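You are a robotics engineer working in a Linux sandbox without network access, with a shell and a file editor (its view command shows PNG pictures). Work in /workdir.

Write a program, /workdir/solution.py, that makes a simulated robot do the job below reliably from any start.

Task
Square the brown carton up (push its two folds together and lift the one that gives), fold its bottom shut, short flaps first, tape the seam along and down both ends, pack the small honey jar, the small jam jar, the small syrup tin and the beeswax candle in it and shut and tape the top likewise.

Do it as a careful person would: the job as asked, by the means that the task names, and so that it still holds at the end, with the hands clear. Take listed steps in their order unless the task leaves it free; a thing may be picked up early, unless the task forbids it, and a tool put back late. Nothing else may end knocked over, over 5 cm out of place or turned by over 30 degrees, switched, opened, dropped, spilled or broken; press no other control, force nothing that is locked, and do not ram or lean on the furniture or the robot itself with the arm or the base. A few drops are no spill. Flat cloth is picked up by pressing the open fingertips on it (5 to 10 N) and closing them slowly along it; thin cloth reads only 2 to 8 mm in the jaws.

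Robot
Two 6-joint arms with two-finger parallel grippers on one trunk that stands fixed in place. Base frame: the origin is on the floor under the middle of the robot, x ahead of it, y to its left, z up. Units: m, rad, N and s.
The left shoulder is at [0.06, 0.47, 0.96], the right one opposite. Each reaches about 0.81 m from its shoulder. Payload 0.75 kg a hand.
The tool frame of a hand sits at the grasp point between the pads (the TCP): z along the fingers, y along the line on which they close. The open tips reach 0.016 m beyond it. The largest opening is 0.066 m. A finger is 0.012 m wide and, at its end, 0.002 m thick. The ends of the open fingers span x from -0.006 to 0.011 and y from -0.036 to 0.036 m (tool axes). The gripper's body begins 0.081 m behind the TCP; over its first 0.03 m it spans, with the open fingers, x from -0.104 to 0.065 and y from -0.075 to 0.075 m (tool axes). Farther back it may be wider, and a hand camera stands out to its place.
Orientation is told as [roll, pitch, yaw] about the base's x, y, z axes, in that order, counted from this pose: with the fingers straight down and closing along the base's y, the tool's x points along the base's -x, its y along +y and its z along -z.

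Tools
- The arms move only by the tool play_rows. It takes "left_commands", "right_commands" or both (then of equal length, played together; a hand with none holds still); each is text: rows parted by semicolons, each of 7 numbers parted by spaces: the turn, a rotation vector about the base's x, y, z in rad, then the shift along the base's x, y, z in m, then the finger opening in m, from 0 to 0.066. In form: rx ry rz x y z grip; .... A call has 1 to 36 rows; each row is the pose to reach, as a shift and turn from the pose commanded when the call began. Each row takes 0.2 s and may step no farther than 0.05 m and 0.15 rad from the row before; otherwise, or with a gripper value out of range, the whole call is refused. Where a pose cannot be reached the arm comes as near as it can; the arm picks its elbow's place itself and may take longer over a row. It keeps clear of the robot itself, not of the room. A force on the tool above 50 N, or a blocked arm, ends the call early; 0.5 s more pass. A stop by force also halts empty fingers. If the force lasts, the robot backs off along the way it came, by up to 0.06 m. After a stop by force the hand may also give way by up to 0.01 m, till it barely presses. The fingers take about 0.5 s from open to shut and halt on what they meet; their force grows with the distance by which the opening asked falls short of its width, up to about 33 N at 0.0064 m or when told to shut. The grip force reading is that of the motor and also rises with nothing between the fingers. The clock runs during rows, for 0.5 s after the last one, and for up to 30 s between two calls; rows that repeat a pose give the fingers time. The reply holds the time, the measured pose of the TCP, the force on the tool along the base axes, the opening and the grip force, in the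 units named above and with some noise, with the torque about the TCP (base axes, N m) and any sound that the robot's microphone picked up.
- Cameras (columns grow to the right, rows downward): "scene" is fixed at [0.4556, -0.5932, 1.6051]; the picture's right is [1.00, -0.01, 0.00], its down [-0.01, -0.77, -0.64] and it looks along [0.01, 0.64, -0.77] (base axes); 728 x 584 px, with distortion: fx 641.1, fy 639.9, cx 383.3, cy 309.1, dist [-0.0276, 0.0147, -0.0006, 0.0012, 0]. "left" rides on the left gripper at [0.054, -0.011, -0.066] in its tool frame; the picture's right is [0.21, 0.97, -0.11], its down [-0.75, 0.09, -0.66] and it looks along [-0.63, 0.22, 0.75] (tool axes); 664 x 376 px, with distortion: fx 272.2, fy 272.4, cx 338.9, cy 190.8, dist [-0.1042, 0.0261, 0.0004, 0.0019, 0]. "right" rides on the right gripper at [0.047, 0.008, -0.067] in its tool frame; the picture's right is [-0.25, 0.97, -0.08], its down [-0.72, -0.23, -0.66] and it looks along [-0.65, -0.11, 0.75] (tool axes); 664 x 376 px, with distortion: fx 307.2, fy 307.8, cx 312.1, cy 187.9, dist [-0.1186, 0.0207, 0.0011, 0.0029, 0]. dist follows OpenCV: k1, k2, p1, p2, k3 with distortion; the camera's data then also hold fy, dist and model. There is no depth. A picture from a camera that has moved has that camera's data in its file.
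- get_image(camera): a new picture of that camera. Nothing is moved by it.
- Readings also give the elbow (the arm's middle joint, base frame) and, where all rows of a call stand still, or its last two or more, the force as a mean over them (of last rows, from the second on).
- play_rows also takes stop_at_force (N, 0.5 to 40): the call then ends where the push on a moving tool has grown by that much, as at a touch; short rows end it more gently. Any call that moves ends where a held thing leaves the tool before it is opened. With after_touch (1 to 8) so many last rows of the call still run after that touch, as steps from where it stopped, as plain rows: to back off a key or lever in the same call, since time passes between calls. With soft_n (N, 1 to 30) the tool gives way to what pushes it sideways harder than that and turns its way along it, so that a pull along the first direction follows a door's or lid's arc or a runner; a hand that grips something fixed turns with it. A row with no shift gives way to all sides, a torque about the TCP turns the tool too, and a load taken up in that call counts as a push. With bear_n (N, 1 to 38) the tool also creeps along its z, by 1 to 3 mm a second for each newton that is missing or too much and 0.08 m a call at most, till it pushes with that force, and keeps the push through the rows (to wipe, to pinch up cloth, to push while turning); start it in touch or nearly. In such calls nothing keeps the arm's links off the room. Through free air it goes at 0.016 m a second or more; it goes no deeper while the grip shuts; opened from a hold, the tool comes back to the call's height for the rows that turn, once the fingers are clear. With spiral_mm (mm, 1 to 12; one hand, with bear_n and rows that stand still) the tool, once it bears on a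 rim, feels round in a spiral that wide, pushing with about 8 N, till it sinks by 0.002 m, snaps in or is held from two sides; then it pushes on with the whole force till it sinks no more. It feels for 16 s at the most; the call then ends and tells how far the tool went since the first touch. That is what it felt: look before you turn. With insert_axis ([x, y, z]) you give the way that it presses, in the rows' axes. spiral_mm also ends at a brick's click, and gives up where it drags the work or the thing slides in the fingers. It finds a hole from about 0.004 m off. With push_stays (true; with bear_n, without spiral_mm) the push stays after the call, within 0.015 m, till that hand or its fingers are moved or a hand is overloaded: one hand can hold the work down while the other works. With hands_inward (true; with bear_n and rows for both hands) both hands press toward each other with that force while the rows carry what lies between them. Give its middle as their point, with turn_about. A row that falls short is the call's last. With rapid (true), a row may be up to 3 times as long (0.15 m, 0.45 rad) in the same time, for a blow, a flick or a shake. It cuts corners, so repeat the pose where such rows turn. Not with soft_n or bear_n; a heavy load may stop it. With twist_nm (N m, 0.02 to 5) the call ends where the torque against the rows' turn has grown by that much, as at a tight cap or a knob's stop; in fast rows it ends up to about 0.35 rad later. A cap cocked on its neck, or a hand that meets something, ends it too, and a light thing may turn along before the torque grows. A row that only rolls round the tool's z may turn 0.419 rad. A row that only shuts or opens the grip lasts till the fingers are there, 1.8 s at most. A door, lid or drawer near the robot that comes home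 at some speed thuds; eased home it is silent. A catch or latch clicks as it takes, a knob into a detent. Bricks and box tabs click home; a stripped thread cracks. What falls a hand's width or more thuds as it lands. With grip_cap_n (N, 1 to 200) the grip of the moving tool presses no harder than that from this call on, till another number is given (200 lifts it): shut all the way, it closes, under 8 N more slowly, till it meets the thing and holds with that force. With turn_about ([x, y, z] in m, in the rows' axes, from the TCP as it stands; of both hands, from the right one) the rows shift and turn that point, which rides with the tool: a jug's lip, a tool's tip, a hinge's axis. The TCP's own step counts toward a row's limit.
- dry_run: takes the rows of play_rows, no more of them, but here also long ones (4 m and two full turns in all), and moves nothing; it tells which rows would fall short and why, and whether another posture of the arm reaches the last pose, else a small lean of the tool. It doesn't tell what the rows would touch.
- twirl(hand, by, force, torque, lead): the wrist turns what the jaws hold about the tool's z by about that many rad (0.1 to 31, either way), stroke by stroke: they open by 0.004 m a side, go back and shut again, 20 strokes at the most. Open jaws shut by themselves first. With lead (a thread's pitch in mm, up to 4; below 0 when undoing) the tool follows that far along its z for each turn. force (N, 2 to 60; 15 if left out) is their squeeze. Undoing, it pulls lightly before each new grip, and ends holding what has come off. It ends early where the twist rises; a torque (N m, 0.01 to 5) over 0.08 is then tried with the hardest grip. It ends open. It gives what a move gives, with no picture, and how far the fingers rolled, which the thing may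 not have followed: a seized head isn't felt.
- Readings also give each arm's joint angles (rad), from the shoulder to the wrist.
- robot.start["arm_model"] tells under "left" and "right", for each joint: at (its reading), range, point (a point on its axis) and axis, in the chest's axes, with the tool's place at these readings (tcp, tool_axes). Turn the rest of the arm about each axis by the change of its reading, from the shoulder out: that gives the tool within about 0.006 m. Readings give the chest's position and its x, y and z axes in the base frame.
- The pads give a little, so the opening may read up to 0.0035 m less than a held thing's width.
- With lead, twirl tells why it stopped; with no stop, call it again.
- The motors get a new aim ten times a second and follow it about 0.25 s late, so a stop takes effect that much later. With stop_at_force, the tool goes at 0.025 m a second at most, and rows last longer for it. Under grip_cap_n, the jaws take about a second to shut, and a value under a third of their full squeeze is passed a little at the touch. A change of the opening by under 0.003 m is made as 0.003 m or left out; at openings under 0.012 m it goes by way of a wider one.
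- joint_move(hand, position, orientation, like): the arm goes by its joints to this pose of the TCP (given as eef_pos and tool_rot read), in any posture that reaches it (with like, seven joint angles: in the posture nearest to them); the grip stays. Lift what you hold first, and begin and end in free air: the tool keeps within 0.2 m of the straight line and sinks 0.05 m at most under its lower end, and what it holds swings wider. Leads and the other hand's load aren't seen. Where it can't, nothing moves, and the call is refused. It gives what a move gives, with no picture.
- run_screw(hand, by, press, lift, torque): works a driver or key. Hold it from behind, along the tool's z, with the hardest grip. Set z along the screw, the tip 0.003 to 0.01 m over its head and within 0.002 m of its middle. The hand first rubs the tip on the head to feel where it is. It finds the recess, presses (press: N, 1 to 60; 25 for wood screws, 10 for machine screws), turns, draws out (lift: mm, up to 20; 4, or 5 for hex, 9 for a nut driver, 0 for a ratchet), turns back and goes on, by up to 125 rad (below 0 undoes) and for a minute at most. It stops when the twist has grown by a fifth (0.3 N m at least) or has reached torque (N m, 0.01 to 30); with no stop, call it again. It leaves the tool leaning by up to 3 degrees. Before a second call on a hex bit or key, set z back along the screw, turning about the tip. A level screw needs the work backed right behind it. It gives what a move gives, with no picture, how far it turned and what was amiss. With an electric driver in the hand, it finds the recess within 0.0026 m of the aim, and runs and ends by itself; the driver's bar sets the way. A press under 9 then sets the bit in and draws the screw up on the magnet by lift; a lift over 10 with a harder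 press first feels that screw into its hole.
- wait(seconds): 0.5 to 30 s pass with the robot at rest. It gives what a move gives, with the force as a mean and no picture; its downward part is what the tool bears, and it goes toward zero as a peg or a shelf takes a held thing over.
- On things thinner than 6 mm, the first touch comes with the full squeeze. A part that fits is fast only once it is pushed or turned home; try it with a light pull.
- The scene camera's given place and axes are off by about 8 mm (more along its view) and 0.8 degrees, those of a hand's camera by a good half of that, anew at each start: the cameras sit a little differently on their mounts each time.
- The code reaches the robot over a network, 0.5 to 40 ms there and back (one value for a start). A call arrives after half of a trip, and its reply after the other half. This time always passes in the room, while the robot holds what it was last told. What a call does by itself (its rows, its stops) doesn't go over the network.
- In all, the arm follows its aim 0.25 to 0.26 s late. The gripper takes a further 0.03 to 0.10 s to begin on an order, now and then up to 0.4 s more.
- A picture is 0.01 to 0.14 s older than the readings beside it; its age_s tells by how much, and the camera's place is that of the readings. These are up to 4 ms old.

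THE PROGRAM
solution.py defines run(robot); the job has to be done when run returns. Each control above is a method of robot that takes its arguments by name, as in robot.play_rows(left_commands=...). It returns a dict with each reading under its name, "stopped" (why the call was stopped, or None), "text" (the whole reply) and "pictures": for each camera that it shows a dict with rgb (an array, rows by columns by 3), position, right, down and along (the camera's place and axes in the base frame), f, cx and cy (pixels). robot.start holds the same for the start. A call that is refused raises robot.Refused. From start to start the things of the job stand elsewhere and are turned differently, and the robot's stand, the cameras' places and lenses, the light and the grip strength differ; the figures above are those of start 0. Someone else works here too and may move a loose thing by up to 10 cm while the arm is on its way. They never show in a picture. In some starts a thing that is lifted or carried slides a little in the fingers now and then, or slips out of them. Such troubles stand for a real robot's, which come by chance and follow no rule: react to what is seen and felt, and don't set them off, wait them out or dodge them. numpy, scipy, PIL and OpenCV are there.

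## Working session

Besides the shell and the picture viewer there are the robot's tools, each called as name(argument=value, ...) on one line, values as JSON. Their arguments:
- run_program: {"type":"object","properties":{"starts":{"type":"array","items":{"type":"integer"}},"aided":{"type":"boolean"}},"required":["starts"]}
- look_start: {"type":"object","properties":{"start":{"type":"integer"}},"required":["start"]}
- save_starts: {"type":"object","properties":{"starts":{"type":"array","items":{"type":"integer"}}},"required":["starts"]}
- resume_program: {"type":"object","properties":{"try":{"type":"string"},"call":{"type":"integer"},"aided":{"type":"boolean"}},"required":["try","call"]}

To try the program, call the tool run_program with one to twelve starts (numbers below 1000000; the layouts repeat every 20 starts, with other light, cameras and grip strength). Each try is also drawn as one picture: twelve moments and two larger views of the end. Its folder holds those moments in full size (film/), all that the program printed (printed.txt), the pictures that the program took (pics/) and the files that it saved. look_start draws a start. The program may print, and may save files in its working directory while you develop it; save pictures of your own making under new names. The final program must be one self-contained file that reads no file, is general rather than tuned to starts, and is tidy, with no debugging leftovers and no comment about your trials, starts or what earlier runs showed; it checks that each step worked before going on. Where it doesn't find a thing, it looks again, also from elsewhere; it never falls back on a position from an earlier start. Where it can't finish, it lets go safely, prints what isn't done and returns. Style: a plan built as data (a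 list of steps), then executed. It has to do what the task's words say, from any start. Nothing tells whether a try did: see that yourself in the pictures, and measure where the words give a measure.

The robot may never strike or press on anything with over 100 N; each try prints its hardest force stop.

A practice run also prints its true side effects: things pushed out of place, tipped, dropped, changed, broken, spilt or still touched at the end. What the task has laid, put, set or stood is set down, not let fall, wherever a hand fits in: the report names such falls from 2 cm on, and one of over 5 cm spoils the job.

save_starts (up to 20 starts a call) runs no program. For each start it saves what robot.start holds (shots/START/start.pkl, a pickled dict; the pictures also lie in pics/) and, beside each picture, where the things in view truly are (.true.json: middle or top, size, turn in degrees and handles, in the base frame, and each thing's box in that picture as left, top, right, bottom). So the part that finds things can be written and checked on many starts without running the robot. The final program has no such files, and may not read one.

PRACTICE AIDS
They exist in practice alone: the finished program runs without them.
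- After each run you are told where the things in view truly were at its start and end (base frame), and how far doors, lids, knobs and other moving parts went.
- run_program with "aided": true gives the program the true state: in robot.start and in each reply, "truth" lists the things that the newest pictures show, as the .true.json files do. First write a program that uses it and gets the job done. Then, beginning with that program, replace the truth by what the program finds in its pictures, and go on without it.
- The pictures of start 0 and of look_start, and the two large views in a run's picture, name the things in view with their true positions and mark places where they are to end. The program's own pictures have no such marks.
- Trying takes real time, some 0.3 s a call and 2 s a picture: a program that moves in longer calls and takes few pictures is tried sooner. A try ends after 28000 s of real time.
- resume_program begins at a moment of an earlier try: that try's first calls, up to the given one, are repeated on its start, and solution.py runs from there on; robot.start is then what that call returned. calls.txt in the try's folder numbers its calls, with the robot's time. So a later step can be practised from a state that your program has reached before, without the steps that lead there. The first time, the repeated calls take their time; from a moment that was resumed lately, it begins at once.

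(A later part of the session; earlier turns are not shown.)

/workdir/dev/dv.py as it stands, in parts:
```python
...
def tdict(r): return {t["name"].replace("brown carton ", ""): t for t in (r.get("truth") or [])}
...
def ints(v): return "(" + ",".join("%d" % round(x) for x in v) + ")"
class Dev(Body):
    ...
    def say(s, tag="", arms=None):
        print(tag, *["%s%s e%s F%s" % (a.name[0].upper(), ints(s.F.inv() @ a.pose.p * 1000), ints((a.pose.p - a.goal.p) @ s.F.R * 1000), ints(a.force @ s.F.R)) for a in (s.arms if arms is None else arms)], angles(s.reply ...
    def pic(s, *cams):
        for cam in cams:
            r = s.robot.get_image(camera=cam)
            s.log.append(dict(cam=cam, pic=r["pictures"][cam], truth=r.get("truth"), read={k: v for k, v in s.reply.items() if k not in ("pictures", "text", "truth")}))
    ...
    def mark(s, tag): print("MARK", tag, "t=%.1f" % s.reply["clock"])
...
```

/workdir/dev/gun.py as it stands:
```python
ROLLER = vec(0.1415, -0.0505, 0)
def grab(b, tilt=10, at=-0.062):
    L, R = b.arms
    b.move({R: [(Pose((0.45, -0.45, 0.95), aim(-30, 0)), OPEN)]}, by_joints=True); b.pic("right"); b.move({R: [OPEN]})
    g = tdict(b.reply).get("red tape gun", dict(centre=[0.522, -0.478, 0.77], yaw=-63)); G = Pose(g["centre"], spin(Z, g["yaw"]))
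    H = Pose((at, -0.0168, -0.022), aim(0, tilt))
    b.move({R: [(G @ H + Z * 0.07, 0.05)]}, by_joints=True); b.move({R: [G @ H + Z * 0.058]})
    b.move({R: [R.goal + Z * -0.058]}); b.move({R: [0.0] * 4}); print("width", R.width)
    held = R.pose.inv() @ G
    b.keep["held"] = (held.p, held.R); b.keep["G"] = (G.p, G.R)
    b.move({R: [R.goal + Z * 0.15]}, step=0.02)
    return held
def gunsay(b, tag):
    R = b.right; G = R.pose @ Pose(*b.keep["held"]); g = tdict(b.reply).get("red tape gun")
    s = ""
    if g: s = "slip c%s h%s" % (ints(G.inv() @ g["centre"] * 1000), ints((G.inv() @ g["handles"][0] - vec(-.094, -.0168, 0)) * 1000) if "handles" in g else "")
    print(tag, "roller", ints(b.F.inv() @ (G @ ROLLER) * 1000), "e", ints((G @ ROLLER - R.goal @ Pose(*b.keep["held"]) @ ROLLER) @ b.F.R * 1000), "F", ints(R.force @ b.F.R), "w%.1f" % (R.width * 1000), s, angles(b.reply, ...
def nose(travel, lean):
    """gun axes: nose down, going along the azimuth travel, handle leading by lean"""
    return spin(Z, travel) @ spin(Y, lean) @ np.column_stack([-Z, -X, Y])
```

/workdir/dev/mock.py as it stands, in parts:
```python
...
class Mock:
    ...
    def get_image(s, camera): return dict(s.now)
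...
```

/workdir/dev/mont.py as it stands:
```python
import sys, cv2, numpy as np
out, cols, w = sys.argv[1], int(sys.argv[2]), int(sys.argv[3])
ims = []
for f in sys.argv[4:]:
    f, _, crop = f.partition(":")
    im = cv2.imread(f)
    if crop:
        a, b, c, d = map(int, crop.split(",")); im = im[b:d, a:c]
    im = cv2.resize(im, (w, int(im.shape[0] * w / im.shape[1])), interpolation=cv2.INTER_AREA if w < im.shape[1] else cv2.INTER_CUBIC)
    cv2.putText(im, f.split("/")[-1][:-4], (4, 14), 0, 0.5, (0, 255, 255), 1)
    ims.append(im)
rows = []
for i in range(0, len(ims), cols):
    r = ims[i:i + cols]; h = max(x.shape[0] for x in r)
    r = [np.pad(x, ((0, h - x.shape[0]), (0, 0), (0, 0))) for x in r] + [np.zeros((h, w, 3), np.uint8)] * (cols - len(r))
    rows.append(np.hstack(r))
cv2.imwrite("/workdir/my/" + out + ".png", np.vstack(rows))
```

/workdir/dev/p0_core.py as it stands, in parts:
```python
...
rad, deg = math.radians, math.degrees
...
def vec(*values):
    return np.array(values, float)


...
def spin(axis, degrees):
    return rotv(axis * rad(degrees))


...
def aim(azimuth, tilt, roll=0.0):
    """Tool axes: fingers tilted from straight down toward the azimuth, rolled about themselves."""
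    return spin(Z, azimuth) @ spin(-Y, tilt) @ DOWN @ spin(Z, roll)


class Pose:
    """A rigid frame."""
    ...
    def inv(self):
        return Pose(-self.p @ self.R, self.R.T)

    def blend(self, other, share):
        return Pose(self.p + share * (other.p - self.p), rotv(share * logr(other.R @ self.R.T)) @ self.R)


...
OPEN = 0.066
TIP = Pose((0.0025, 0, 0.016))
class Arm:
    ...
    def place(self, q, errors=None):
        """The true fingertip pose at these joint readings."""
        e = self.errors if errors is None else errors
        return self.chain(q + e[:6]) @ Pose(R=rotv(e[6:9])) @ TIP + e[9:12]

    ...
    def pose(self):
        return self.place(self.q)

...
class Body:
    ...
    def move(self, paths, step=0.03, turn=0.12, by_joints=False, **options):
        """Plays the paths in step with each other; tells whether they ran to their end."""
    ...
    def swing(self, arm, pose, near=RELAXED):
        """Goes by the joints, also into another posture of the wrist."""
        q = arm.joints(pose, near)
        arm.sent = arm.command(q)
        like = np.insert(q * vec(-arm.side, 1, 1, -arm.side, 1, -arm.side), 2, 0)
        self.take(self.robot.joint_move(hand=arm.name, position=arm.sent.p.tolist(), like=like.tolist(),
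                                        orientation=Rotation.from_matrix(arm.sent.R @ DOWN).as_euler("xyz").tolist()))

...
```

View /workdir/my/a.png

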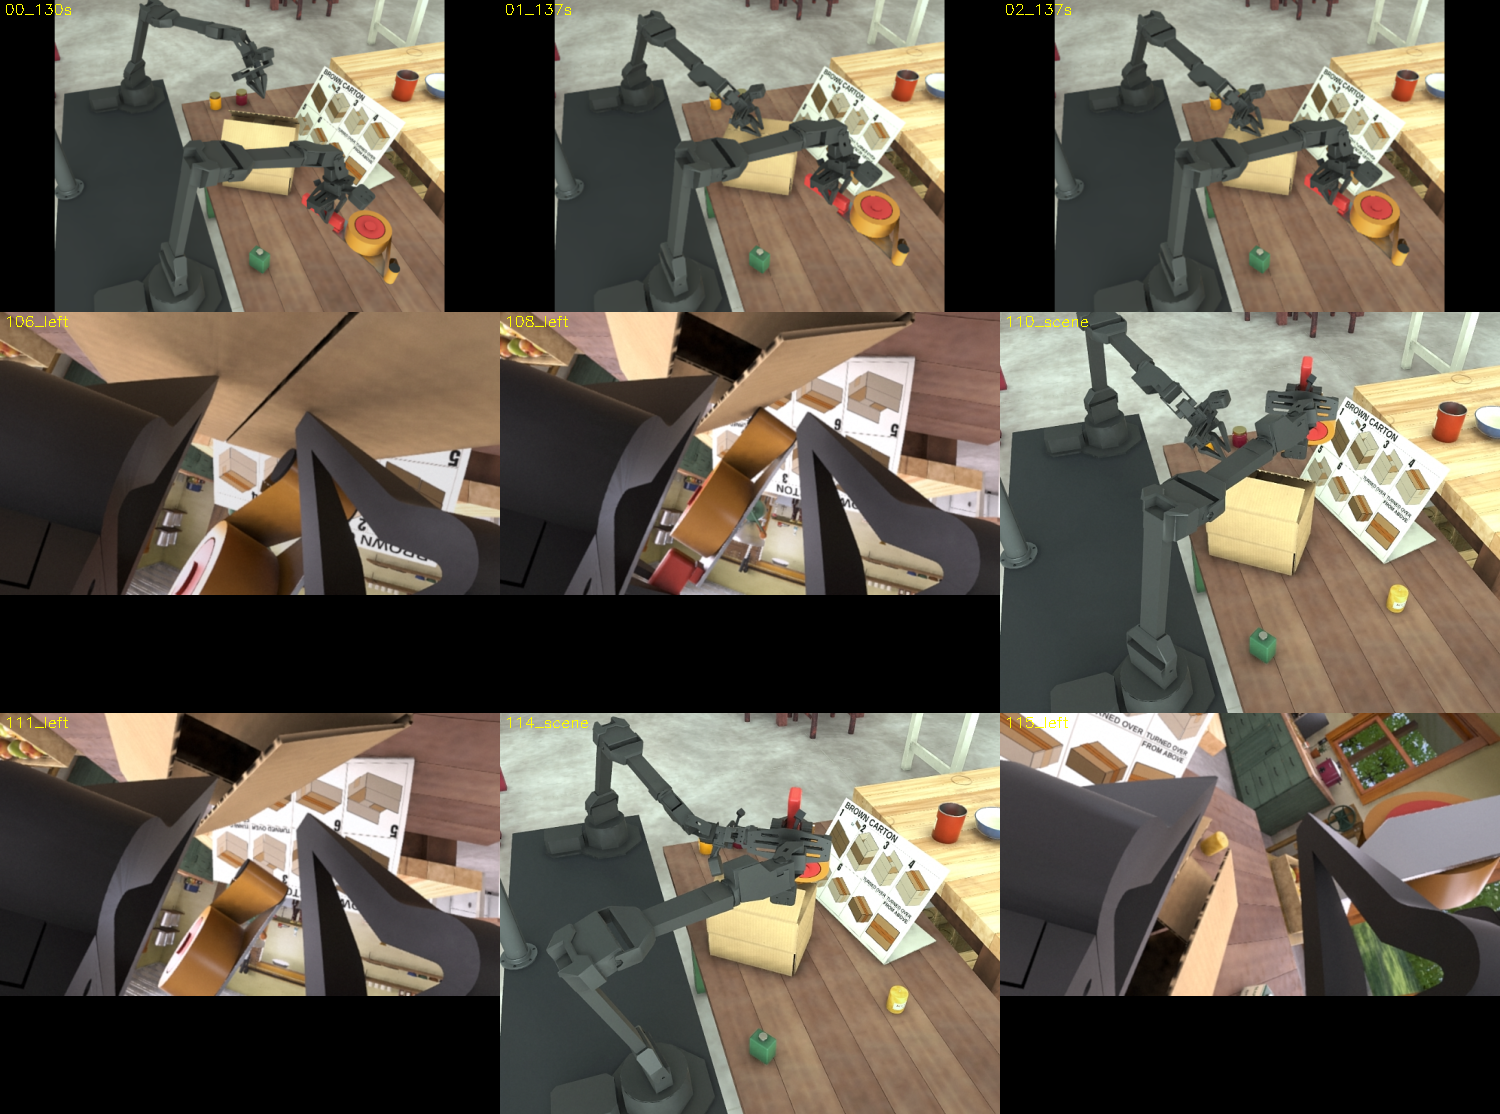

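```bash
cd /workdir/dev
cat > e19.py <<'EOF'
def run(robot):
    b = Dev(robot); L, R = b.arms
    C = Pose((0.4125, -0.03, 0.877), spin(Z, 30)); b.F = C
    def side(C, arm, a, rho=0.07, off=0.005):
        s = arm.side; A = aim(-65, 38, 0) if s > 0 else aim(45, 45, 0)
        return Pose(C @ (s * (0.087 - rho * math.sin(rad(a)) + off * math.cos(rad(a))), 0, 0.0505 + rho * math.cos(rad(a)) + off * math.sin(rad(a))), A)
    b.move({a: [(side(C, a, -20) + Z * 0.035, 0.0), side(C, a, -20)] for a in b.arms})
    b.move({arm: [side(C, arm, a) for a in (-5, 10, 20, 30, 45, 60)] for arm in b.arms}, step=0.006); b.say("s60")
    D = Pose((0.42, -0.07, C.p[2]), spin(Z, 42))
    b.move({arm: [side(C.blend(D, i / 6), arm, 60) for i in range(1, 7)] for arm in b.arms}, step=0.01); b.F = C = D
    b.move({arm: [side(C, arm, a) for a in (75, 90, 100)] for arm in b.arms}, step=0.006)
    b.move({arm: [side(C, arm, a) for a in (75, 50, 30)] + [side(C, arm, 30) + Z * 0.04] for arm in b.arms}); b.say("rel", [])
    t = tdict(b.reply)["brown carton"]; C = Pose(t["centre"], spin(Z, t["yaw"] + 90)) @ Pose((0.087, 0, 0.0525)); b.F = C; print(C.p, t["yaw"])
    held = grab(b, 0, -0.048); R.load = (4.4, TIP @ (held @ vec(0.02, 0, 0))); b.move({R: [R.goal + Z * 0.1]}); gunsay(b, "up")
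    G = lambda y, z, lean, x=-0.010: C @ Pose((x, y, z), nose(90, lean)) @ Pose(-ROLLER) @ held.inv()
    H = lambda y, z: C @ Pose((0, y, z), aim(-90, 45, 0))
    b.move({L: [(H(0.02, 0.09), OPEN)]}, by_joints=True); b.move({L: [H(0.02, 0.05), (H(0.02, 0.035), 0.05), (H(0.02, 0.015), 0.04), H(0.02, -0.014)]}, step=0.008); b.say("hold", [L])
    b.move({R: [G(-0.18, 0.02, -30)]}, by_joints=True); b.move({R: [G(-0.16, -0.055, -30)]}); gunsay(b, "near"); b.mark("near")
    b.move({R: [G(-0.122, -0.055, -30)]}, step=0.006); gunsay(b, "touch")
    b.move({R: [G(-0.122, 0.0, -30)]}, step=0.006); gunsay(b, "edge"); b.pic("left")
    b.move({R: [G(-0.118, 0.002, -10), G(-0.11, 0.002, 0), G(-0.04, 0.002, 0)]}, step=0.006); gunsay(b, "top"); b.pic("scene", "left"); b.mark("top")
    b.move({R: [G(-0.04, 0.06, 0)]}); gunsay(b, "lift");  b.pic("left")
    b.move({R: [G(-0.25, 0.08, 0, -0.1)]}); gunsay(b, "away"); b.pic("scene", "left")
EOF
./mk p0_core.py dv.py gun.py e19.py; ./cn 034 102.2
```

```text
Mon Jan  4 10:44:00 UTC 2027
45 102.2 s play_rows
resumed 034_start7 0.0000
s60 L(25,-1,84) e(-4,-1,-6) F(0,1,-5) R(-24,0,89) e(5,0,-1) F(-15,-1,-5) lb=85 lw=88 rb=87 C(-87,3,0) y-60 t90

[(380, 'b.move({arm: [side(C, arm, a) for a in (75, 90, 100)] for arm in b.arms}, step=0.006)')] Trouble('the right arm does not reach [ 0.407 -0.082  0.92 ] (joints [ 0.88  0.18  1.98 -0.37  0.16  0.49])')
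```

```bash
cd /workdir/dev; sed -i 's/aim(45, 45, 0)/aim(65, 38, 0)/' e19.py; ./mk p0_core.py dv.py gun.py e19.py; ./cn 034 102.2
```

```text
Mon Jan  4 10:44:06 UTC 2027
45 102.2 s play_rows
   ] -60.0
width 0.0
up roller (-185,-586,120) e (0,-2,17) F (-15,-1,-5) w0.0  lb=85 lw=88 rb=87 C(-87,0,-52) y-60 t90
hold L(-4,18,-43) e(-4,-2,-29) F(0,1,-5) lb=85 lw=88 rb=87 C(-87,0,-52) y-60 t90

[(387, 'b.move({R: [G(-0.18, 0.02, -30)]}, by_joints=True); b.move({R: [G(-0.16, -0.055, -30)]}); gunsay(b, "near"); b')] Trouble('the right arm does not reach [ 0.582 -0.28   1.097] (joints [ 0.18  0.13  1.82 -0.29  0.12 -0.87])')
```

```bash
cd /workdir/dev; sed -i 's/b.move({R: \[G(-0.18, 0.02, -30)\]}, by_joints=True)/b.swing(R, G(-0.2, 0.02, -30, -0.05), vec(0, 0, 1.6, 0, -1, 0))/; s/print(C.p, t\["yaw"\])/print(C.p, t["yaw"]); C = b.F = C if t["yaw"] > -59 else D + Z * 0.0525/' e19.py; ./mk p0_core.py dv.py gun.py e19.py; ./cn 034 102.2
```

```text
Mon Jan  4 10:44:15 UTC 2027
45 102.2 s play_rows
mock ok, 48 s, min wrist 0.39
```

resume_program(try="034_start7", call=45, aided=true)

```text
start 7: the program crashed; ended at 135 s after 17 calls; force stops 0; side effects: gift carton back bottom is still touched; gift carton front bottom is still touched; gift tape gun is still touched; picture: runs/038_start7/film.png
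truly, at the start (base frame, m): brown carton middle [0.435, 0.008, 0.743], turned -102.0 degrees; small honey jar middle [0.351, 0.247, 0.775], turned -174.0 degrees; brown carton inside top [0.392, 0.017, 0.829], turned -102.0 degrees; small jam jar middle [0.483, 0.26, 0.772], turned 170.0 degrees; small syrup tin middle [0.303, -0.389, 0.776], turned 125.0 degrees; beeswax candle middle [0.565, -0.293, 0.77], turned 32.0 degrees; brown carton left bottom flap middle [0.354, 0.061, 0.75], turned to 0.0 degrees (shut 90.0, open 0.0); brown carton front bottom flap middle [0.343, 0.027, 0.743], turned to 0.0 degrees (shut 90.0, open 0.0); brown carton left wall middle [0.442, 0.042, 0.75], turned to 2.0 degrees (shut 90.0, open 0.0); brown carton back bottom flap middle [0.308, -0.139, 0.752], turned to 0.0 degrees (shut 90.0, open 0.0); brown carton right bottom flap middle [0.305, -0.174, 0.746], turned to -0.0 degrees (shut 90.0, open 0.0); brown carton back wall middle [0.4, -0.158, 0.752], turned to 178.0 degrees (shut 90.0, open 0.0); brown carton left top flap middle [0.53, 0.024, 0.75], turned to 0.0 degrees (shut 90.0, open 0.0); brown carton right wall middle [0.393, -0.193, 0.746], turned to 2.0 degrees (shut 90.0, open 0.0); brown carton front top flap middle [0.527, -0.011, 0.743], turned to 0.0 degrees (shut 90.0, open 0.0); brown carton back top flap middle [0.492, -0.178, 0.752], turned to 0.0 degrees (shut 90.0, open 0.0)
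truly, at the end (base frame, m): brown carton middle [0.352, -0.124, 0.877], turned -50.0 degrees; small honey jar middle [0.379, 0.451, 0.775], turned -140.0 degrees; brown carton inside top [0.418, -0.068, 0.922], turned -50.0 degrees; small jam jar middle [0.5, 0.451, 0.772], turned -167.0 degrees; small syrup tin middle [0.303, -0.389, 0.776], turned 125.0 degrees; beeswax candle middle [0.663, -0.357, 0.77], turned 23.0 degrees; brown carton front bottom flap middle [0.385, -0.096, 0.928], turned to 90.3 degrees (shut 90.0, open 0.0); brown carton back bottom flap middle [0.454, -0.043, 0.928], turned to 90.1 degrees (shut 90.0, open 0.0); brown carton left bottom flap middle [0.369, -0.01, 0.924], turned to 90.0 degrees (shut 90.0, open 0.0); red tape gun middle [0.529, -0.475, 1.015], turned -63.0 degrees; brown carton right bottom flap middle [0.47, -0.13, 0.924], turned to 90.0 degrees (shut 90.0, open 0.0); brown carton back wall middle [0.487, -0.015, 0.877], turned to 91.1 degrees (shut 90.0, open 0.0); brown carton left wall middle [0.342, 0.024, 0.877], turned to 88.9 degrees (shut 90.0, open 0.0); brown carton right wall middle [0.497, -0.163, 0.877], turned to 88.9 degrees (shut 90.0, open 0.0); brown carton front top flap middle [0.352, -0.124, 0.784], turned to 0.5 degrees (shut 90.0, open 0.0); brown carton right top flap middle [0.497, -0.163, 0.787], turned to 0.0 degrees (shut 90.0, open 0.0)
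truly, parts that move: brown carton left bottom flap turns from 90 (shut) to 0 (open) degrees: 0 at the start, 0 to 90 on the way, 90 at the end; brown carton front bottom flap turns from 90 (shut) to 0 (open) degrees: 0 at the start, 0 to 90.3 on the way, 90.3 at the end; brown carton left wall turns from 90 (shut) to 0 (open) degrees: 2 at the start, 2 to 88.9 on the way, 88.9 at the end; brown carton back bottom flap turns from 90 (shut) to 0 (open) degrees: 0 at the start, 0 to 90.3 on the way, 90.1 at the end; brown carton right bottom flap turns from 90 (shut) to 0 (open) degrees: -0 at the start, -0 to 90 on the way, 90 at the end; brown carton back wall turns from 90 (shut) to 0 (open) degrees: 178 at the start, 91.1 to 178 on the way, 91.1 at the end; brown carton left top flap turns from 90 (shut) to 0 (open) degrees: 0 at the start, 0 to 0 on the way, 0 at the end; brown carton right wall turns from 90 (shut) to 0 (open) degrees: 2 at the start, 2 to 88.9 on the way, 88.9 at the end
resumed 034_start7 0.0004
s60 L(45,1,96) e(16,1,6) F(9,-12,4) R(-31,3,91) e(-2,3,1) F(-14,-3,2) kb=49 fb=53 lb=88 lw=89 rb=88 C(-83,4,0) y-60 t90
rel kb=46 fb=46 lb=88 lw=89 rb=88 C(-86,6,0) y-50 t90
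[ 0.41864587 -0.06707748  0.9295    ] -50.0
width 0.0218
up roller (-262,-511,92) e (3,-1,-2) F (1,1,-10) w21.8 slip c(-1,4,-8) h(0,4,-2) kb=46 fb=46 lb=88 lw=89 rb=88 C(-87,0,-52) y-50 t90
hold L(-3,15,5) e(-3,-5,19) F(-2,-3,12) kb=90 fb=90 lb=90 lw=89 rb=90 C(-88,-1,-52) y-50 t90
Traceback (most recent call last):
  File "solution.py", line 387, in run
    b.swing(R, G(-0.2, 0.02, -30, -0.05), vec(0, 0, 1.6, 0, -1, 0)); b.move({R: [G(-0.16, -0.055, -30)]}); gunsay(b, "near"); b.mark("near")
    ~~~~~~~^^^^^^^^^^^^^^^^^^^^^^^^^^^^^^^^^^^^^^^^^^^^^^^^^^^^^^^^
  File "solution.py", line 259, in swing
    self.take(self.robot.joint_move(hand=arm.name, position=arm.sent.p.tolist(), like=like.tolist(),
              ~~~~~~~~~~~~~~~~~~~~~^^^^^^^^^^^^^^^^^^^^^^^^^^^^^^^^^^^^^^^^^^^^^^^^^^^^^^^^^^^^^^^^^
Refused: it found no way there; nothing moved
```

```bash
cd /workdir/dev; cat > e20.py <<'EOF'
def run(robot):
    b = Dev(robot); L, R = b.arms
    C = b.F; held = Pose(*b.keep["held"])
    G = lambda y, z, lean, x=-0.012: C @ Pose((x, y, z), nose(90, lean)) @ Pose(-ROLLER) @ held.inv()
    H = lambda y, z: C @ Pose((0, y, z), aim(-90, 45, 0))
    q = vec(0.1, -0.05, 1.85, 0, 0.3, 0.5)
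    b.move({R: [R.place(q)]}, by_joints=True); q[4] = -0.3; b.swing(R, R.place(q), q); gunsay(b, "flip")
    b.move({R: [G(-0.18, 0.02, -30)]}, by_joints=True); b.move({R: [G(-0.16, -0.055, -30)]}); gunsay(b, "near"); b.mark("near")
    b.move({R: [G(-0.122, -0.055, -30)]}, step=0.006); gunsay(b, "touch")
    b.move({R: [G(-0.122, 0.0, -30)]}, step=0.006); gunsay(b, "edge"); b.pic("left")
    b.move({R: [G(-0.118, 0.002, -10), G(-0.11, 0.002, 0), G(-0.04, 0.002, 0)]}, step=0.006); gunsay(b, "top"); b.pic("scene", "left"); b.mark("top")
    b.move({R: [G(-0.04, 0.06, 0)]}); gunsay(b, "lift");  b.pic("left")
    b.move({R: [G(-0.28, 0.06, 0, -0.05)]}); gunsay(b, "away"); b.pic("scene", "left")
EOF
./mk p0_core.py dv.py gun.py e20.py; tail -3 ../runs/038*/calls.txt; ./cn 038 $(tail -2 ../runs/038*/calls.txt | head -1 | cut -d' ' -f2)
```

```text
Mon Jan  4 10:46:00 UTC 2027
59 130.3 s play_rows
60 131.4 s play_rows
61 134.9 s play_rows
60 131.4 s play_rows
,49,162) kb=46 fb=46 lb=88 lw=89 rb=88 C(-87,0,-52) y-50 t90
edge roller (-3,-122,36) e (9,0,36) F (1,-1,-10) w0.0 slip c(-41,147,171) h(94,78,167) kb=46 fb=46 lb=88 lw=89 rb=88 C(-87,0,-52) y-50 t90

[(380, 'b.move({R: [G(-0.118, 0.002, -10), G(-0.11, 0.002, 0), G(-0.04, 0.002, 0)]}, step=0.006); gunsay(b, "top"); b.')] Trouble('the right arm does not reach [ 0.476 -0.114  1.122] (joints [ 0.71 -0.01  2.06 -0.04 -0.55 -3.04])')
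```

```bash
cd /workdir/dev
sed -i 's/H = Pose((at, -0.0168, -0.022), aim(0, tilt))/H = Pose((at, -0.0168, -0.018), aim(0, tilt, 180))/' gun.py
cat > e20.py <<'EOF'
def run(robot):
    b = Dev(robot); L, R = b.arms
    C = b.F = Pose((0.4186, -0.0671, 0.9295), spin(Z, 40))
    held = grab(b, 38, -0.042); R.load = (4.4, TIP @ (held @ vec(0.02, 0, 0))); b.move({R: [R.goal + Z * 0.05]}); gunsay(b, "up"); b.pic("scene")
    G = lambda y, z, lean, x=-0.005: C @ Pose((x, y, z), nose(90, lean)) @ Pose(-ROLLER) @ held.inv()
    H = lambda y, z: C @ Pose((0, y, z), aim(-90, 45, 0))
    b.move({L: [(H(0.02, 0.09), OPEN)]}, by_joints=True); b.move({L: [H(0.02, 0.05), (H(0.02, 0.035), 0.05), (H(0.02, 0.015), 0.04), H(0.02, -0.014)]}, step=0.008); b.say("hold", [L])
    b.move({R: [G(-0.18, 0.02, -30)]}, by_joints=True); b.move({R: [G(-0.16, -0.055, -30)]}); gunsay(b, "near"); b.mark("near")
    b.move({R: [G(-0.122, -0.055, -30)]}, step=0.006); gunsay(b, "touch")
    b.move({R: [G(-0.122, 0.0, -30)]}, step=0.006); gunsay(b, "edge"); b.pic("left")
    b.move({R: [G(-0.118, 0.002, -10), G(-0.11, 0.002, 0), G(-0.04, 0.002, 0)]}, step=0.006); gunsay(b, "top"); b.pic("scene", "left"); b.mark("top")
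    b.move({R: [G(-0.04, 0.06, 0)]}); gunsay(b, "lift");  b.pic("left")
    b.move({R: [G(-0.28, 0.06, 0, -0.05)]}); gunsay(b, "away"); b.pic("scene", "left")
EOF
./mk p0_core.py dv.py gun.py e20.py; sed -n 48,53p ../runs/038*/calls.txt; ./cn 038 $(grep '^50 ' ../runs/038*/calls.txt | cut -d' ' -f2)
```

```text
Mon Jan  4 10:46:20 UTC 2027
48 112.9 s play_rows
49 115.8 s play_rows
50 117.8 s play_rows
51 121.6 s play_rows
52 121.6 s get_image
53 122.3 s play_rows
50 117.8 s play_rows
mock ok, 39 s, min wrist 0.36
```

resume_program(try="038_start7", call=50, aided=true)

```text
start 7: the program ran to its end; ended at 158 s after 25 calls; force stops 0; side effects: gift carton back bottom is still touched; picture: runs/039_start7/film.png
truly, at the start (base frame, m): brown carton middle [0.435, 0.008, 0.743], turned -102.0 degrees; small honey jar middle [0.351, 0.247, 0.775], turned -174.0 degrees; brown carton inside top [0.392, 0.017, 0.829], turned -102.0 degrees; small jam jar middle [0.483, 0.26, 0.772], turned 170.0 degrees; small syrup tin middle [0.303, -0.389, 0.776], turned 125.0 degrees; beeswax candle middle [0.565, -0.293, 0.77], turned 32.0 degrees; brown carton left bottom flap middle [0.354, 0.061, 0.75], turned to 0.0 degrees (shut 90.0, open 0.0); brown carton front bottom flap middle [0.343, 0.027, 0.743], turned to 0.0 degrees (shut 90.0, open 0.0); brown carton left wall middle [0.442, 0.042, 0.75], turned to 2.0 degrees (shut 90.0, open 0.0); brown carton back bottom flap middle [0.308, -0.139, 0.752], turned to 0.0 degrees (shut 90.0, open 0.0); brown carton right bottom flap middle [0.305, -0.174, 0.746], turned to -0.0 degrees (shut 90.0, open 0.0); brown carton back wall middle [0.4, -0.158, 0.752], turned to 178.0 degrees (shut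 90.0, open 0.0); brown carton left top flap middle [0.53, 0.024, 0.75], turned to 0.0 degrees (shut 90.0, open 0.0); brown carton right wall middle [0.393, -0.193, 0.746], turned to 2.0 degrees (shut 90.0, open 0.0); brown carton front top flap middle [0.527, -0.011, 0.743], turned to 0.0 degrees (shut 90.0, open 0.0); brown carton back top flap middle [0.492, -0.178, 0.752], turned to 0.0 degrees (shut 90.0, open 0.0)
truly, at the end (base frame, m): brown carton middle [0.338, -0.144, 0.877], turned -48.0 degrees; small honey jar middle [0.379, 0.451, 0.775], turned -140.0 degrees; small jam jar middle [0.5, 0.451, 0.772], turned -167.0 degrees; small syrup tin middle [0.303, -0.389, 0.776], turned 125.0 degrees; beeswax candle middle [0.663, -0.357, 0.77], turned 23.0 degrees; brown carton back bottom flap middle [0.439, -0.057, 0.942], turned to 71.3 degrees (shut 90.0, open 0.0); brown carton left bottom flap middle [0.35, -0.029, 0.925], turned to 88.3 degrees (shut 90.0, open 0.0); brown carton front bottom flap middle [0.361, -0.123, 0.958], turned to 45.8 degrees (shut 90.0, open 0.0); brown carton right bottom flap middle [0.457, -0.144, 0.925], turned to 89.1 degrees (shut 90.0, open 0.0); brown carton right wall middle [0.486, -0.177, 0.877], turned to 88.7 degrees (shut 90.0, open 0.0); brown carton front top flap middle [0.338, -0.144, 0.784], turned to 0.5 degrees (shut 90.0, open 0.0); brown carton right top flap middle [0.486, -0.177, 0.787], turned to 0.0 degrees (shut 90.0, open 0.0); carton leaflet middle [0.757, 0.004, 0.874], turned -78.0 degrees
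truly, parts that move: brown carton left bottom flap turns from 90 (shut) to 0 (open) degrees: 0 at the start, 0 to 90 on the way, 88.3 at the end; brown carton front bottom flap turns from 90 (shut) to 0 (open) degrees: 0 at the start, 0 to 90.3 on the way, 45.8 at the end; brown carton left wall turns from 90 (shut) to 0 (open) degrees: 2 at the start, 2 to 88.8 on the way, 88.8 at the end; brown carton back bottom flap turns from 90 (shut) to 0 (open) degrees: 0 at the start, 0 to 90.3 on the way, 71.3 at the end; brown carton right bottom flap turns from 90 (shut) to 0 (open) degrees: -0 at the start, -0 to 90 on the way, 89.1 at the end; brown carton back wall turns from 90 (shut) to 0 (open) degrees: 178 at the start, 91.2 to 178 on the way, 91.2 at the end; brown carton left top flap turns from 90 (shut) to 0 (open) degrees: 0 at the start, 0 to 0 on the way, -0 at the end; brown carton right wall turns from 90 (shut) to 0 (open) degrees: 2 at the start, 2 to 88.8 on the way, 88.7 at the end
resumed 038_start7 0.0004
width 0.0221
TEXT stopped in row 8 (right hand): the held thing left the tool; the commanded pose is now the measured one
up roller (-260,-514,61) e (7,-7,19) F (-1,0,-5) w0.0 slip c(-30,-47,-216) h(-28,-53,-214) kb=46 fb=46 lb=88 lw=89 rb=88 C(-87,0,-52) y-50 t90
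hold L(-1,17,18) e(-1,-3,32) F(-1,-1,12) kb=71 fb=46 lb=88 lw=89 rb=89 C(-111,-7,-52) y-48 t90
near roller (2,-160,-43) e (7,0,12) F (5,-4,3) w0.0 slip c(141,179,214) h(284,115,218) kb=71 fb=46 lb=88 lw=89 rb=89 C(-111,-7,-52) y-48 t90
MARK near t=143.7
touch roller (3,-124,-39) e (8,-2,16) F (10,-6,1) w0.0  kb=71 fb=46 lb=88 lw=89 rb=89 C(-111,-7,-52) y-48 t90
edge roller (3,-121,18) e (8,1,18) F (0,-1,-5) w0.0  kb=71 fb=46 lb=88 lw=89 rb=89 C(-111,-7,-52) y-48 t90
top roller (4,-44,20) e (9,-4,18) F (12,-1,4) w0.0  kb=71 fb=46 lb=88 rb=89 rw=89 C(-111,-7,-52) y-48 t90
MARK top t=154.9
lift roller (3,-42,77) e (8,-2,17) F (-10,-1,-7) w0.0  kb=71 fb=46 lb=88 rb=89 rw=89 C(-111,-7,-52) y-48 t90
away roller (-42,-284,77) e (8,-4,17) F (-8,7,-8) w0.0  kb=71 fb=46 lb=88 rb=89 rw=89 C(-111,-7,-52) y-48 t90
```

```bash
cd /workdir/dev; ls ../runs/039_start7/film ../runs/039_start7/pics/*.png | head -30; ./js 039 right 120 133; python3 mont.py a 3 500 ../runs/039_start7/film/0[0-4]*.png $(ls ../runs/039_start7/pics/*scene.png | head -1)
```

```text
../runs/039_start7/pics/077_right.png
../runs/039_start7/pics/087_scene.png
../runs/039_start7/pics/095_left.png
../runs/039_start7/pics/098_scene.png
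../runs/039_start7/pics/099_left.png
../runs/039_start7/pics/101_left.png
../runs/039_start7/pics/103_scene.png
../runs/039_start7/pics/104_left.png

../runs/039_start7/film:
00_101s.png
01_111s.png
02_118s.png
03_127s.png
04_134s.png
05_134s.png
06_134s.png
07_143s.png
08_155s.png
09_155s.png
10_158s.png
11_158s.png
121.4 [ 0.06  0.13  1.71 -0.01  1.25  0.64] [ 0.06  0.13  1.72 -0.01  1.25  0.64] [0.4567, -0.4468, 0.9691] [0.459, -0.448, 0.974] [-9.4, -1.1, -3.4] None
122.1 [ 0.06  0.13  1.71 -0.01  1.25  0.64] [ 0.06  0.13  1.72 -0.01  1.25  0.64] [0.4565, -0.4473, 0.969] [0.459, -0.448, 0.974] [-9.0, -0.7, -3.3] None
127.0 [ 0.38  0.41  1.97 -0.89  0.83 -0.99] [ 0.38  0.41  1.97 -0.89  0.83 -0.99] [0.4802, -0.4266, 0.8322] [0.481, -0.425, 0.834] [1.1, 0.3, 4.3] None
127.7 [ 0.38  0.44  1.97 -0.92  0.81 -0.96] [ 0.38  0.44  1.97 -0.92  0.81 -0.96] [0.4799, -0.4264, 0.8207] [0.481, -0.425, 0.822] [0.9, -0.2, 2.9] None
128.6 [ 0.38  0.59  1.96 -1.02  0.73 -0.79] [ 0.38  0.59  1.96 -1.02  0.73 -0.79] [0.4807, -0.4241, 0.7642] [0.487, -0.422, 0.767] [-6.8, -1.2, 4.8] None
130.1 [ 0.38  0.59  1.96 -1.03  0.73 -0.79] [ 0.38  0.59  1.96 -1.02  0.73 -0.79] [0.4815, -0.424, 0.7628] [0.487, -0.422, 0.767] [-5.8, -1.4, 4.3] None
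132.8 [ 0.38  0.25  1.9  -0.77  0.99 -1.2 ] [ 0.38  0.25  1.9  -0.77  0.99 -1.2 ] [0.4838, -0.4267, 0.9139] [0.484, -0.427, 0.914] [0.2, -0.3, -0.1] stopped in row 8 (right hand): the held thing left the tool; the commanded pose is now the measured one
```

View /workdir/my/a.png

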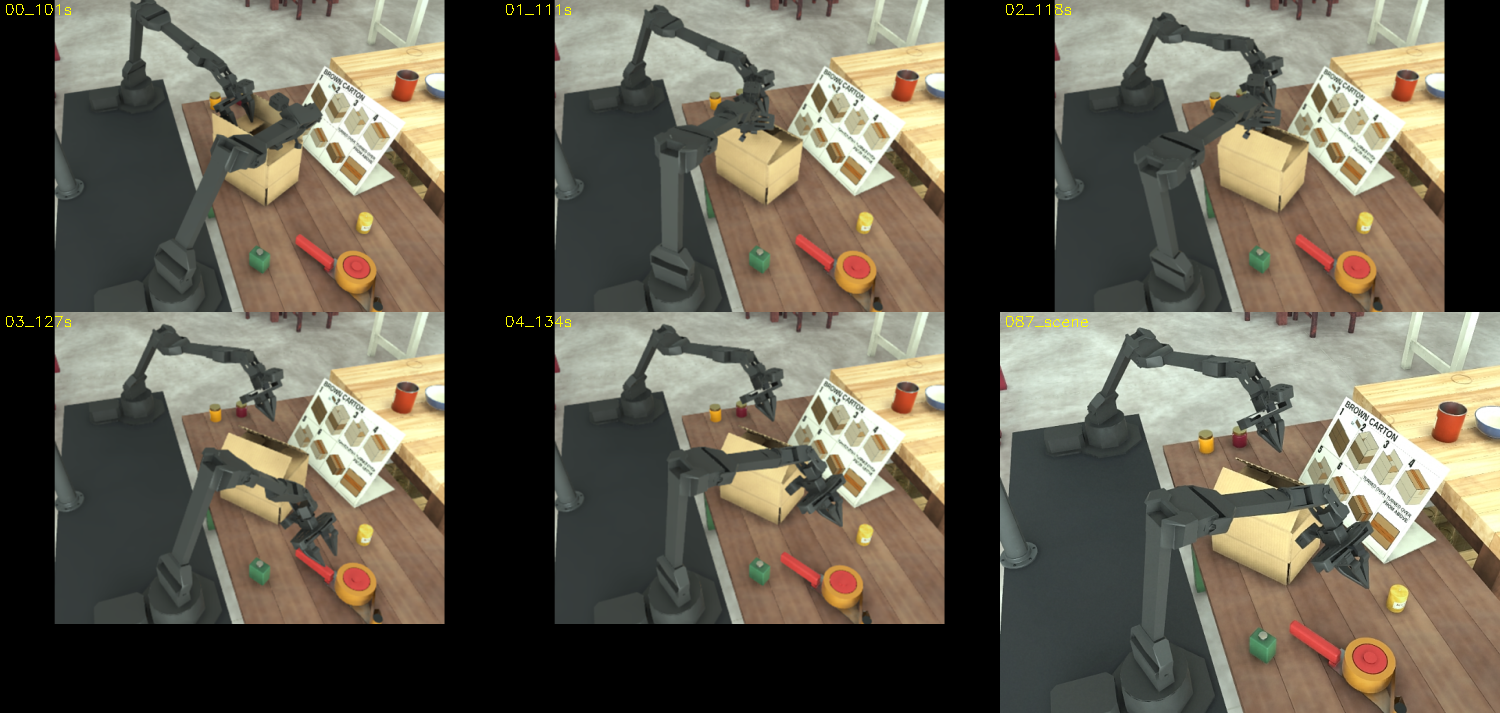

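```bash
cd /workdir/dev; cat > e21.py <<'EOF'
def run(robot):
    b = Dev(robot); L, R = b.arms
    b.swing(R, Pose((0.42, -0.42, 0.95), aim(-30, 0)))
    def gun():
        for cam in (None, "scene", "right"):
            g = tdict(b.reply if cam is None else robot.get_image(camera=cam)).get("red tape gun")
            if g: return g
    for tilt, at, depth, roll in ((0, -0.048, -0.026, 180), (0, -0.048, -0.016, 180), (0, -0.07, -0.026, 180), (0, -0.07, -0.016, 180), (20, -0.045, -0.025, 180), (38, -0.036, -0.025, 180), (38, -0.055, -0.025, 180), (38, -0.045, -0.012, 180)):
        g = gun(); G = Pose(g["centre"], spin(Z, g["yaw"])); H = G @ Pose((at, -0.0168, depth), aim(0, tilt, roll))
        b.move({R: [(H + Z * 0.07, 0.05)]}, by_joints=True); b.move({R: [H + Z * 0.02, H]}); e = (R.pose.p - H.p) @ G.R
        b.move({R: [0.0] * 4}); out = "%s e%s w%.1f" % ((tilt, at, depth), ints(e * 1000), R.width * 1000)
        if tilt == 38 or depth == -0.026: b.pic("right")
        held = R.pose.inv() @ G; R.load = (4.4, TIP @ (held @ vec(0.02, 0, 0)))
        def sl():
            g = gun(); Gm = R.pose @ held
            return " | c%s h%s t%d" % (ints(Gm.inv() @ g["centre"] * 1000), ints((Gm.inv() @ g["handles"][0] - vec(-.094, -.0168, 0)) * 1000), g["tilt"])
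        out += sl()
        ok = b.move({R: [H + Z * 0.045]}, step=0.015); out += sl()
        ok = ok and b.move({R: [H + Z * 0.02, H + Z * 0.06, H + Z * 0.02, H + Z * 0.06, H + Z * 0.045] + [0.0] * 10}, step=0.045); out += sl()
        print(out, "M", b.reply["right_moment"])
        b.move({R: [H + Z * 0.002]}, step=0.015); R.load = (0, np.zeros(3)); b.move({R: [0.05] * 3 + [H + Z * 0.08]})
        if not ok: b.swing(R, H + Z * 0.1, R.q)
EOF
./mk p0_core.py dv.py gun.py e21.py; python3 mock.py 7
```

```text
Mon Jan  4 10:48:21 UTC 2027

[(378, 'g = gun(); G = Pose(g["centre"], spin(Z, g["yaw"])); H = G @ Pose((at, -0.0168, depth), aim(0, tilt, roll))')] TypeError("'NoneType' object is not subscriptable")
```

run_program(starts=[7], aided=true)

```text
start 7: the program ran to its end; ended at 98 s after 62 calls; force stops 0; side effects: none; picture: runs/040_start7/film.png
truly, at the start (base frame, m): brown carton middle [0.435, 0.008, 0.743], turned -102.0 degrees; small honey jar middle [0.351, 0.247, 0.775], turned -174.0 degrees; brown carton inside top [0.392, 0.017, 0.829], turned -102.0 degrees; small jam jar middle [0.483, 0.26, 0.772], turned 170.0 degrees; small syrup tin middle [0.303, -0.389, 0.776], turned 125.0 degrees; beeswax candle middle [0.565, -0.293, 0.77], turned 32.0 degrees; brown carton left bottom flap middle [0.354, 0.061, 0.75], turned to 0.0 degrees (shut 90.0, open 0.0); brown carton front bottom flap middle [0.343, 0.027, 0.743], turned to 0.0 degrees (shut 90.0, open 0.0); brown carton left wall middle [0.442, 0.042, 0.75], turned to 2.0 degrees (shut 90.0, open 0.0); brown carton back bottom flap middle [0.308, -0.139, 0.752], turned to 0.0 degrees (shut 90.0, open 0.0); brown carton right bottom flap middle [0.305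, -0.174, 0.746], turned to -0.0 degrees (shut 90.0, open 0.0); brown carton back wall middle [0.4, -0.158, 0.752], turned to 178.0 degrees (shut 90.0, open 0.0); brown carton left top flap middle [0.53, 0.024, 0.75], turned to 0.0 degrees (shut 90.0, open 0.0); brown carton right wall middle [0.393, -0.193, 0.746], turned to 2.0 degrees (shut 90.0, open 0.0); brown carton front top flap middle [0.527, -0.011, 0.743], turned to 0.0 degrees (shut 90.0, open 0.0); brown carton back top flap middle [0.492, -0.178, 0.752], turned to 0.0 degrees (shut 90.0, open 0.0)
truly, at the end (base frame, m): brown carton middle [0.435, 0.008, 0.743], turned -102.0 degrees; small honey jar middle [0.351, 0.247, 0.775], turned -174.0 degrees; brown carton inside top [0.392, 0.017, 0.829], turned -102.0 degrees; small jam jar middle [0.483, 0.26, 0.772], turned 170.0 degrees; small syrup tin middle [0.303, -0.389, 0.776], turned 125.0 degrees; beeswax candle middle [0.565, -0.293, 0.77], turned 32.0 degrees; red tape gun middle [0.559, -0.474, 0.77], turned -63.0 degrees; brown carton right top flap middle [0.481, -0.211, 0.746], turned to -0.0 degrees (shut 90.0, open 0.0); brown carton back top flap middle [0.492, -0.178, 0.752], turned to 0.0 degrees (shut 90.0, open 0.0); brown carton left bottom flap middle [0.354, 0.061, 0.75], turned to 0.0 degrees (shut 90.0, open 0.0); brown carton right wall middle [0.393, -0.193, 0.746], turned to 2.0 degrees (shut 90.0, open 0.0); brown carton front bottom flap middle [0.343, 0.027, 0.743], turned to 0.0 degrees (shut 90.0, open 0.0); brown carton left wall middle [0.442, 0.042, 0.75], turned to 2.0 degrees (shut 90.0, open 0.0); brown carton back wall middle [0.4, -0.158, 0.752], turned to 178.0 degrees (shut 90.0, open 0.0); brown carton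 left top flap middle [0.53, 0.024, 0.75], turned to 0.0 degrees (shut 90.0, open 0.0); brown carton right bottom flap middle [0.305, -0.174, 0.746], turned to -0.0 degrees (shut 90.0, open 0.0)
truly, parts that move: brown carton left bottom flap turns from 90 (shut) to 0 (open) degrees: 0 at the start, 0 to 0 on the way, 0 at the end; brown carton front bottom flap turns from 90 (shut) to 0 (open) degrees: 0 at the start, 0 to 0 on the way, 0 at the end; brown carton left wall turns from 90 (shut) to 0 (open) degrees: 2 at the start, 2 to 2 on the way, 2 at the end; brown carton back bottom flap turns from 90 (shut) to 0 (open) degrees: 0 at the start, 0 to 0 on the way, 0 at the end; brown carton right bottom flap turns from 90 (shut) to 0 (open) degrees: -0 at the start, -0 to -0 on the way, -0 at the end; brown carton back wall turns from 90 (shut) to 0 (open) degrees: 178 at the start, 178 to 178 on the way, 178 at the end; brown carton left top flap turns from 90 (shut) to 0 (open) degrees: 0 at the start, 0 to 0 on the way, 0 at the end; brown carton right wall turns from 90 (shut) to 0 (open) degrees: 2 at the start, 2 to 2 on the way, 2 at the end
(0, -0.048, -0.026) e(-1,-1,-1) w21.8 | c(0,3,0) h(0,5,0) t0 | c(0,3,-2) h(0,5,-1) t1 | c(0,3,-2) h(1,5,-1) t1 M [0.27, 0.46, 0.02]
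(0, -0.048, -0.016) e(0,-2,-1) w21.8 | c(0,3,0) h(1,4,0) t0 | c(0,2,-1) h(0,4,-1) t0 | c(0,3,-1) h(0,4,0) t1 M [0.22, 0.41, 0.04]
(0, -0.07, -0.026) e(-1,0,-1) w21.8 | c(1,3,0) h(1,5,0) t0 | c(2,5,-14) h(3,4,2) t10 | c(2,4,-13) h(4,4,2) t9 M [0.37, 0.45, 0.01]
(0, -0.07, -0.016) e(-1,-1,-1) w21.8 | c(1,3,0) h(1,5,0) t0 | c(0,3,-3) h(0,4,-2) t1 | c(0,3,-4) h(1,4,0) t2 M [0.26, 0.45, 0.04]
(20, -0.045, -0.025) e(-2,-2,-2) w21.8 | c(1,3,0) h(1,5,0) t0 | c(1,3,-4) h(2,4,1) t3 | c(1,3,-3) h(2,4,2) t3 M [0.25, 0.35, -0.08]
(38, -0.036, -0.025) e(-1,1,0) w22.1 | c(1,5,0) h(1,8,0) t0 | c(1,6,-5) h(3,4,3) t5 | c(2,7,-4) h(3,4,4) t5 M [0.15, 0.3, -0.16]
(38, -0.055, -0.025) e(-1,2,-1) w22.1 | c(1,5,0) h(0,8,0) t0 | c(1,7,-9) h(2,6,3) t6 | c(1,8,-8) h(2,6,3) t6 M [0.21, 0.38, -0.16]
(38, -0.045, -0.012) e(0,-1,-1) w21.8 | c(0,3,0) h(1,6,0) t0 | c(0,3,-2) h(0,5,-2) t1 | c(0,5,-5) h(1,4,4) t5 M [0.19, 0.37, -0.18]
```

```bash
cd /workdir/dev
sed -i 's/H = Pose((at, -0.0168, -0.018), aim(0, tilt, 180))/H = Pose((at, -0.0168 - 0.004, 0), aim(0, tilt, 180)) @ TIP/; s/held = R.pose.inv() @ G$/held = R.pose.inv() @ G/' gun.py
cat > e20.py <<'EOF'
def run(robot):
    b = Dev(robot); L, R = b.arms
    C = b.F = Pose((0.4186, -0.0671, 0.9295), spin(Z, 40))
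    held = grab(b, 0, -0.05); R.load = (4.4, TIP @ (held @ vec(0.02, 0, 0)))
    q = vec(0.1, -0.05, 1.85, 0, 0.3, -0.5)
    b.move({R: [R.goal + Z * 0.1, R.place(q)]}, by_joints=True); q[4] = -0.3; b.swing(R, R.place(q), q); gunsay(b, "flip")
    G = lambda y, z, lean, x=-0.008: C @ Pose((x, y, z), nose(90, lean)) @ Pose(-ROLLER) @ held.inv()
    H = lambda y, z: C @ Pose((0.003, y, z), aim(-90, 45, 0))
    b.move({L: [(H(0.02, 0.09), OPEN)]}, by_joints=True); b.move({L: [H(0.02, 0.05), (H(0.02, 0.035), 0.05), (H(0.02, 0.015), 0.04), H(0.02, -0.014)]}, step=0.008); b.say("hold", [L])
    b.move({R: [G(-0.18, 0.02, -30)]}, by_joints=True); b.move({R: [G(-0.16, -0.055, -30)]}); gunsay(b, "near"); b.mark("near")
    b.move({R: [G(-0.122, -0.055, -30)]}, step=0.006); gunsay(b, "touch")
    b.move({R: [G(-0.122, 0.0, -30)]}, step=0.006); gunsay(b, "edge"); b.pic("left")
    b.move({R: [G(-0.118, 0.002, -10), G(-0.11, 0.002, 0), G(-0.04, 0.002, 0)]}, step=0.006); gunsay(b, "top"); b.pic("scene", "left"); b.mark("top")
    b.move({R: [G(-0.04, 0.06, 0)]}); gunsay(b, "lift");  b.pic("left")
    b.move({R: [G(-0.28, 0.06, 0, -0.05)]}); gunsay(b, "away"); b.pic("scene", "left")
EOF
./mk p0_core.py dv.py gun.py e20.py; ./cn 038 117.8
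```

```text
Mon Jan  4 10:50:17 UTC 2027
50 117.8 s play_rows
mock ok, 43 s, min wrist 0.26
```

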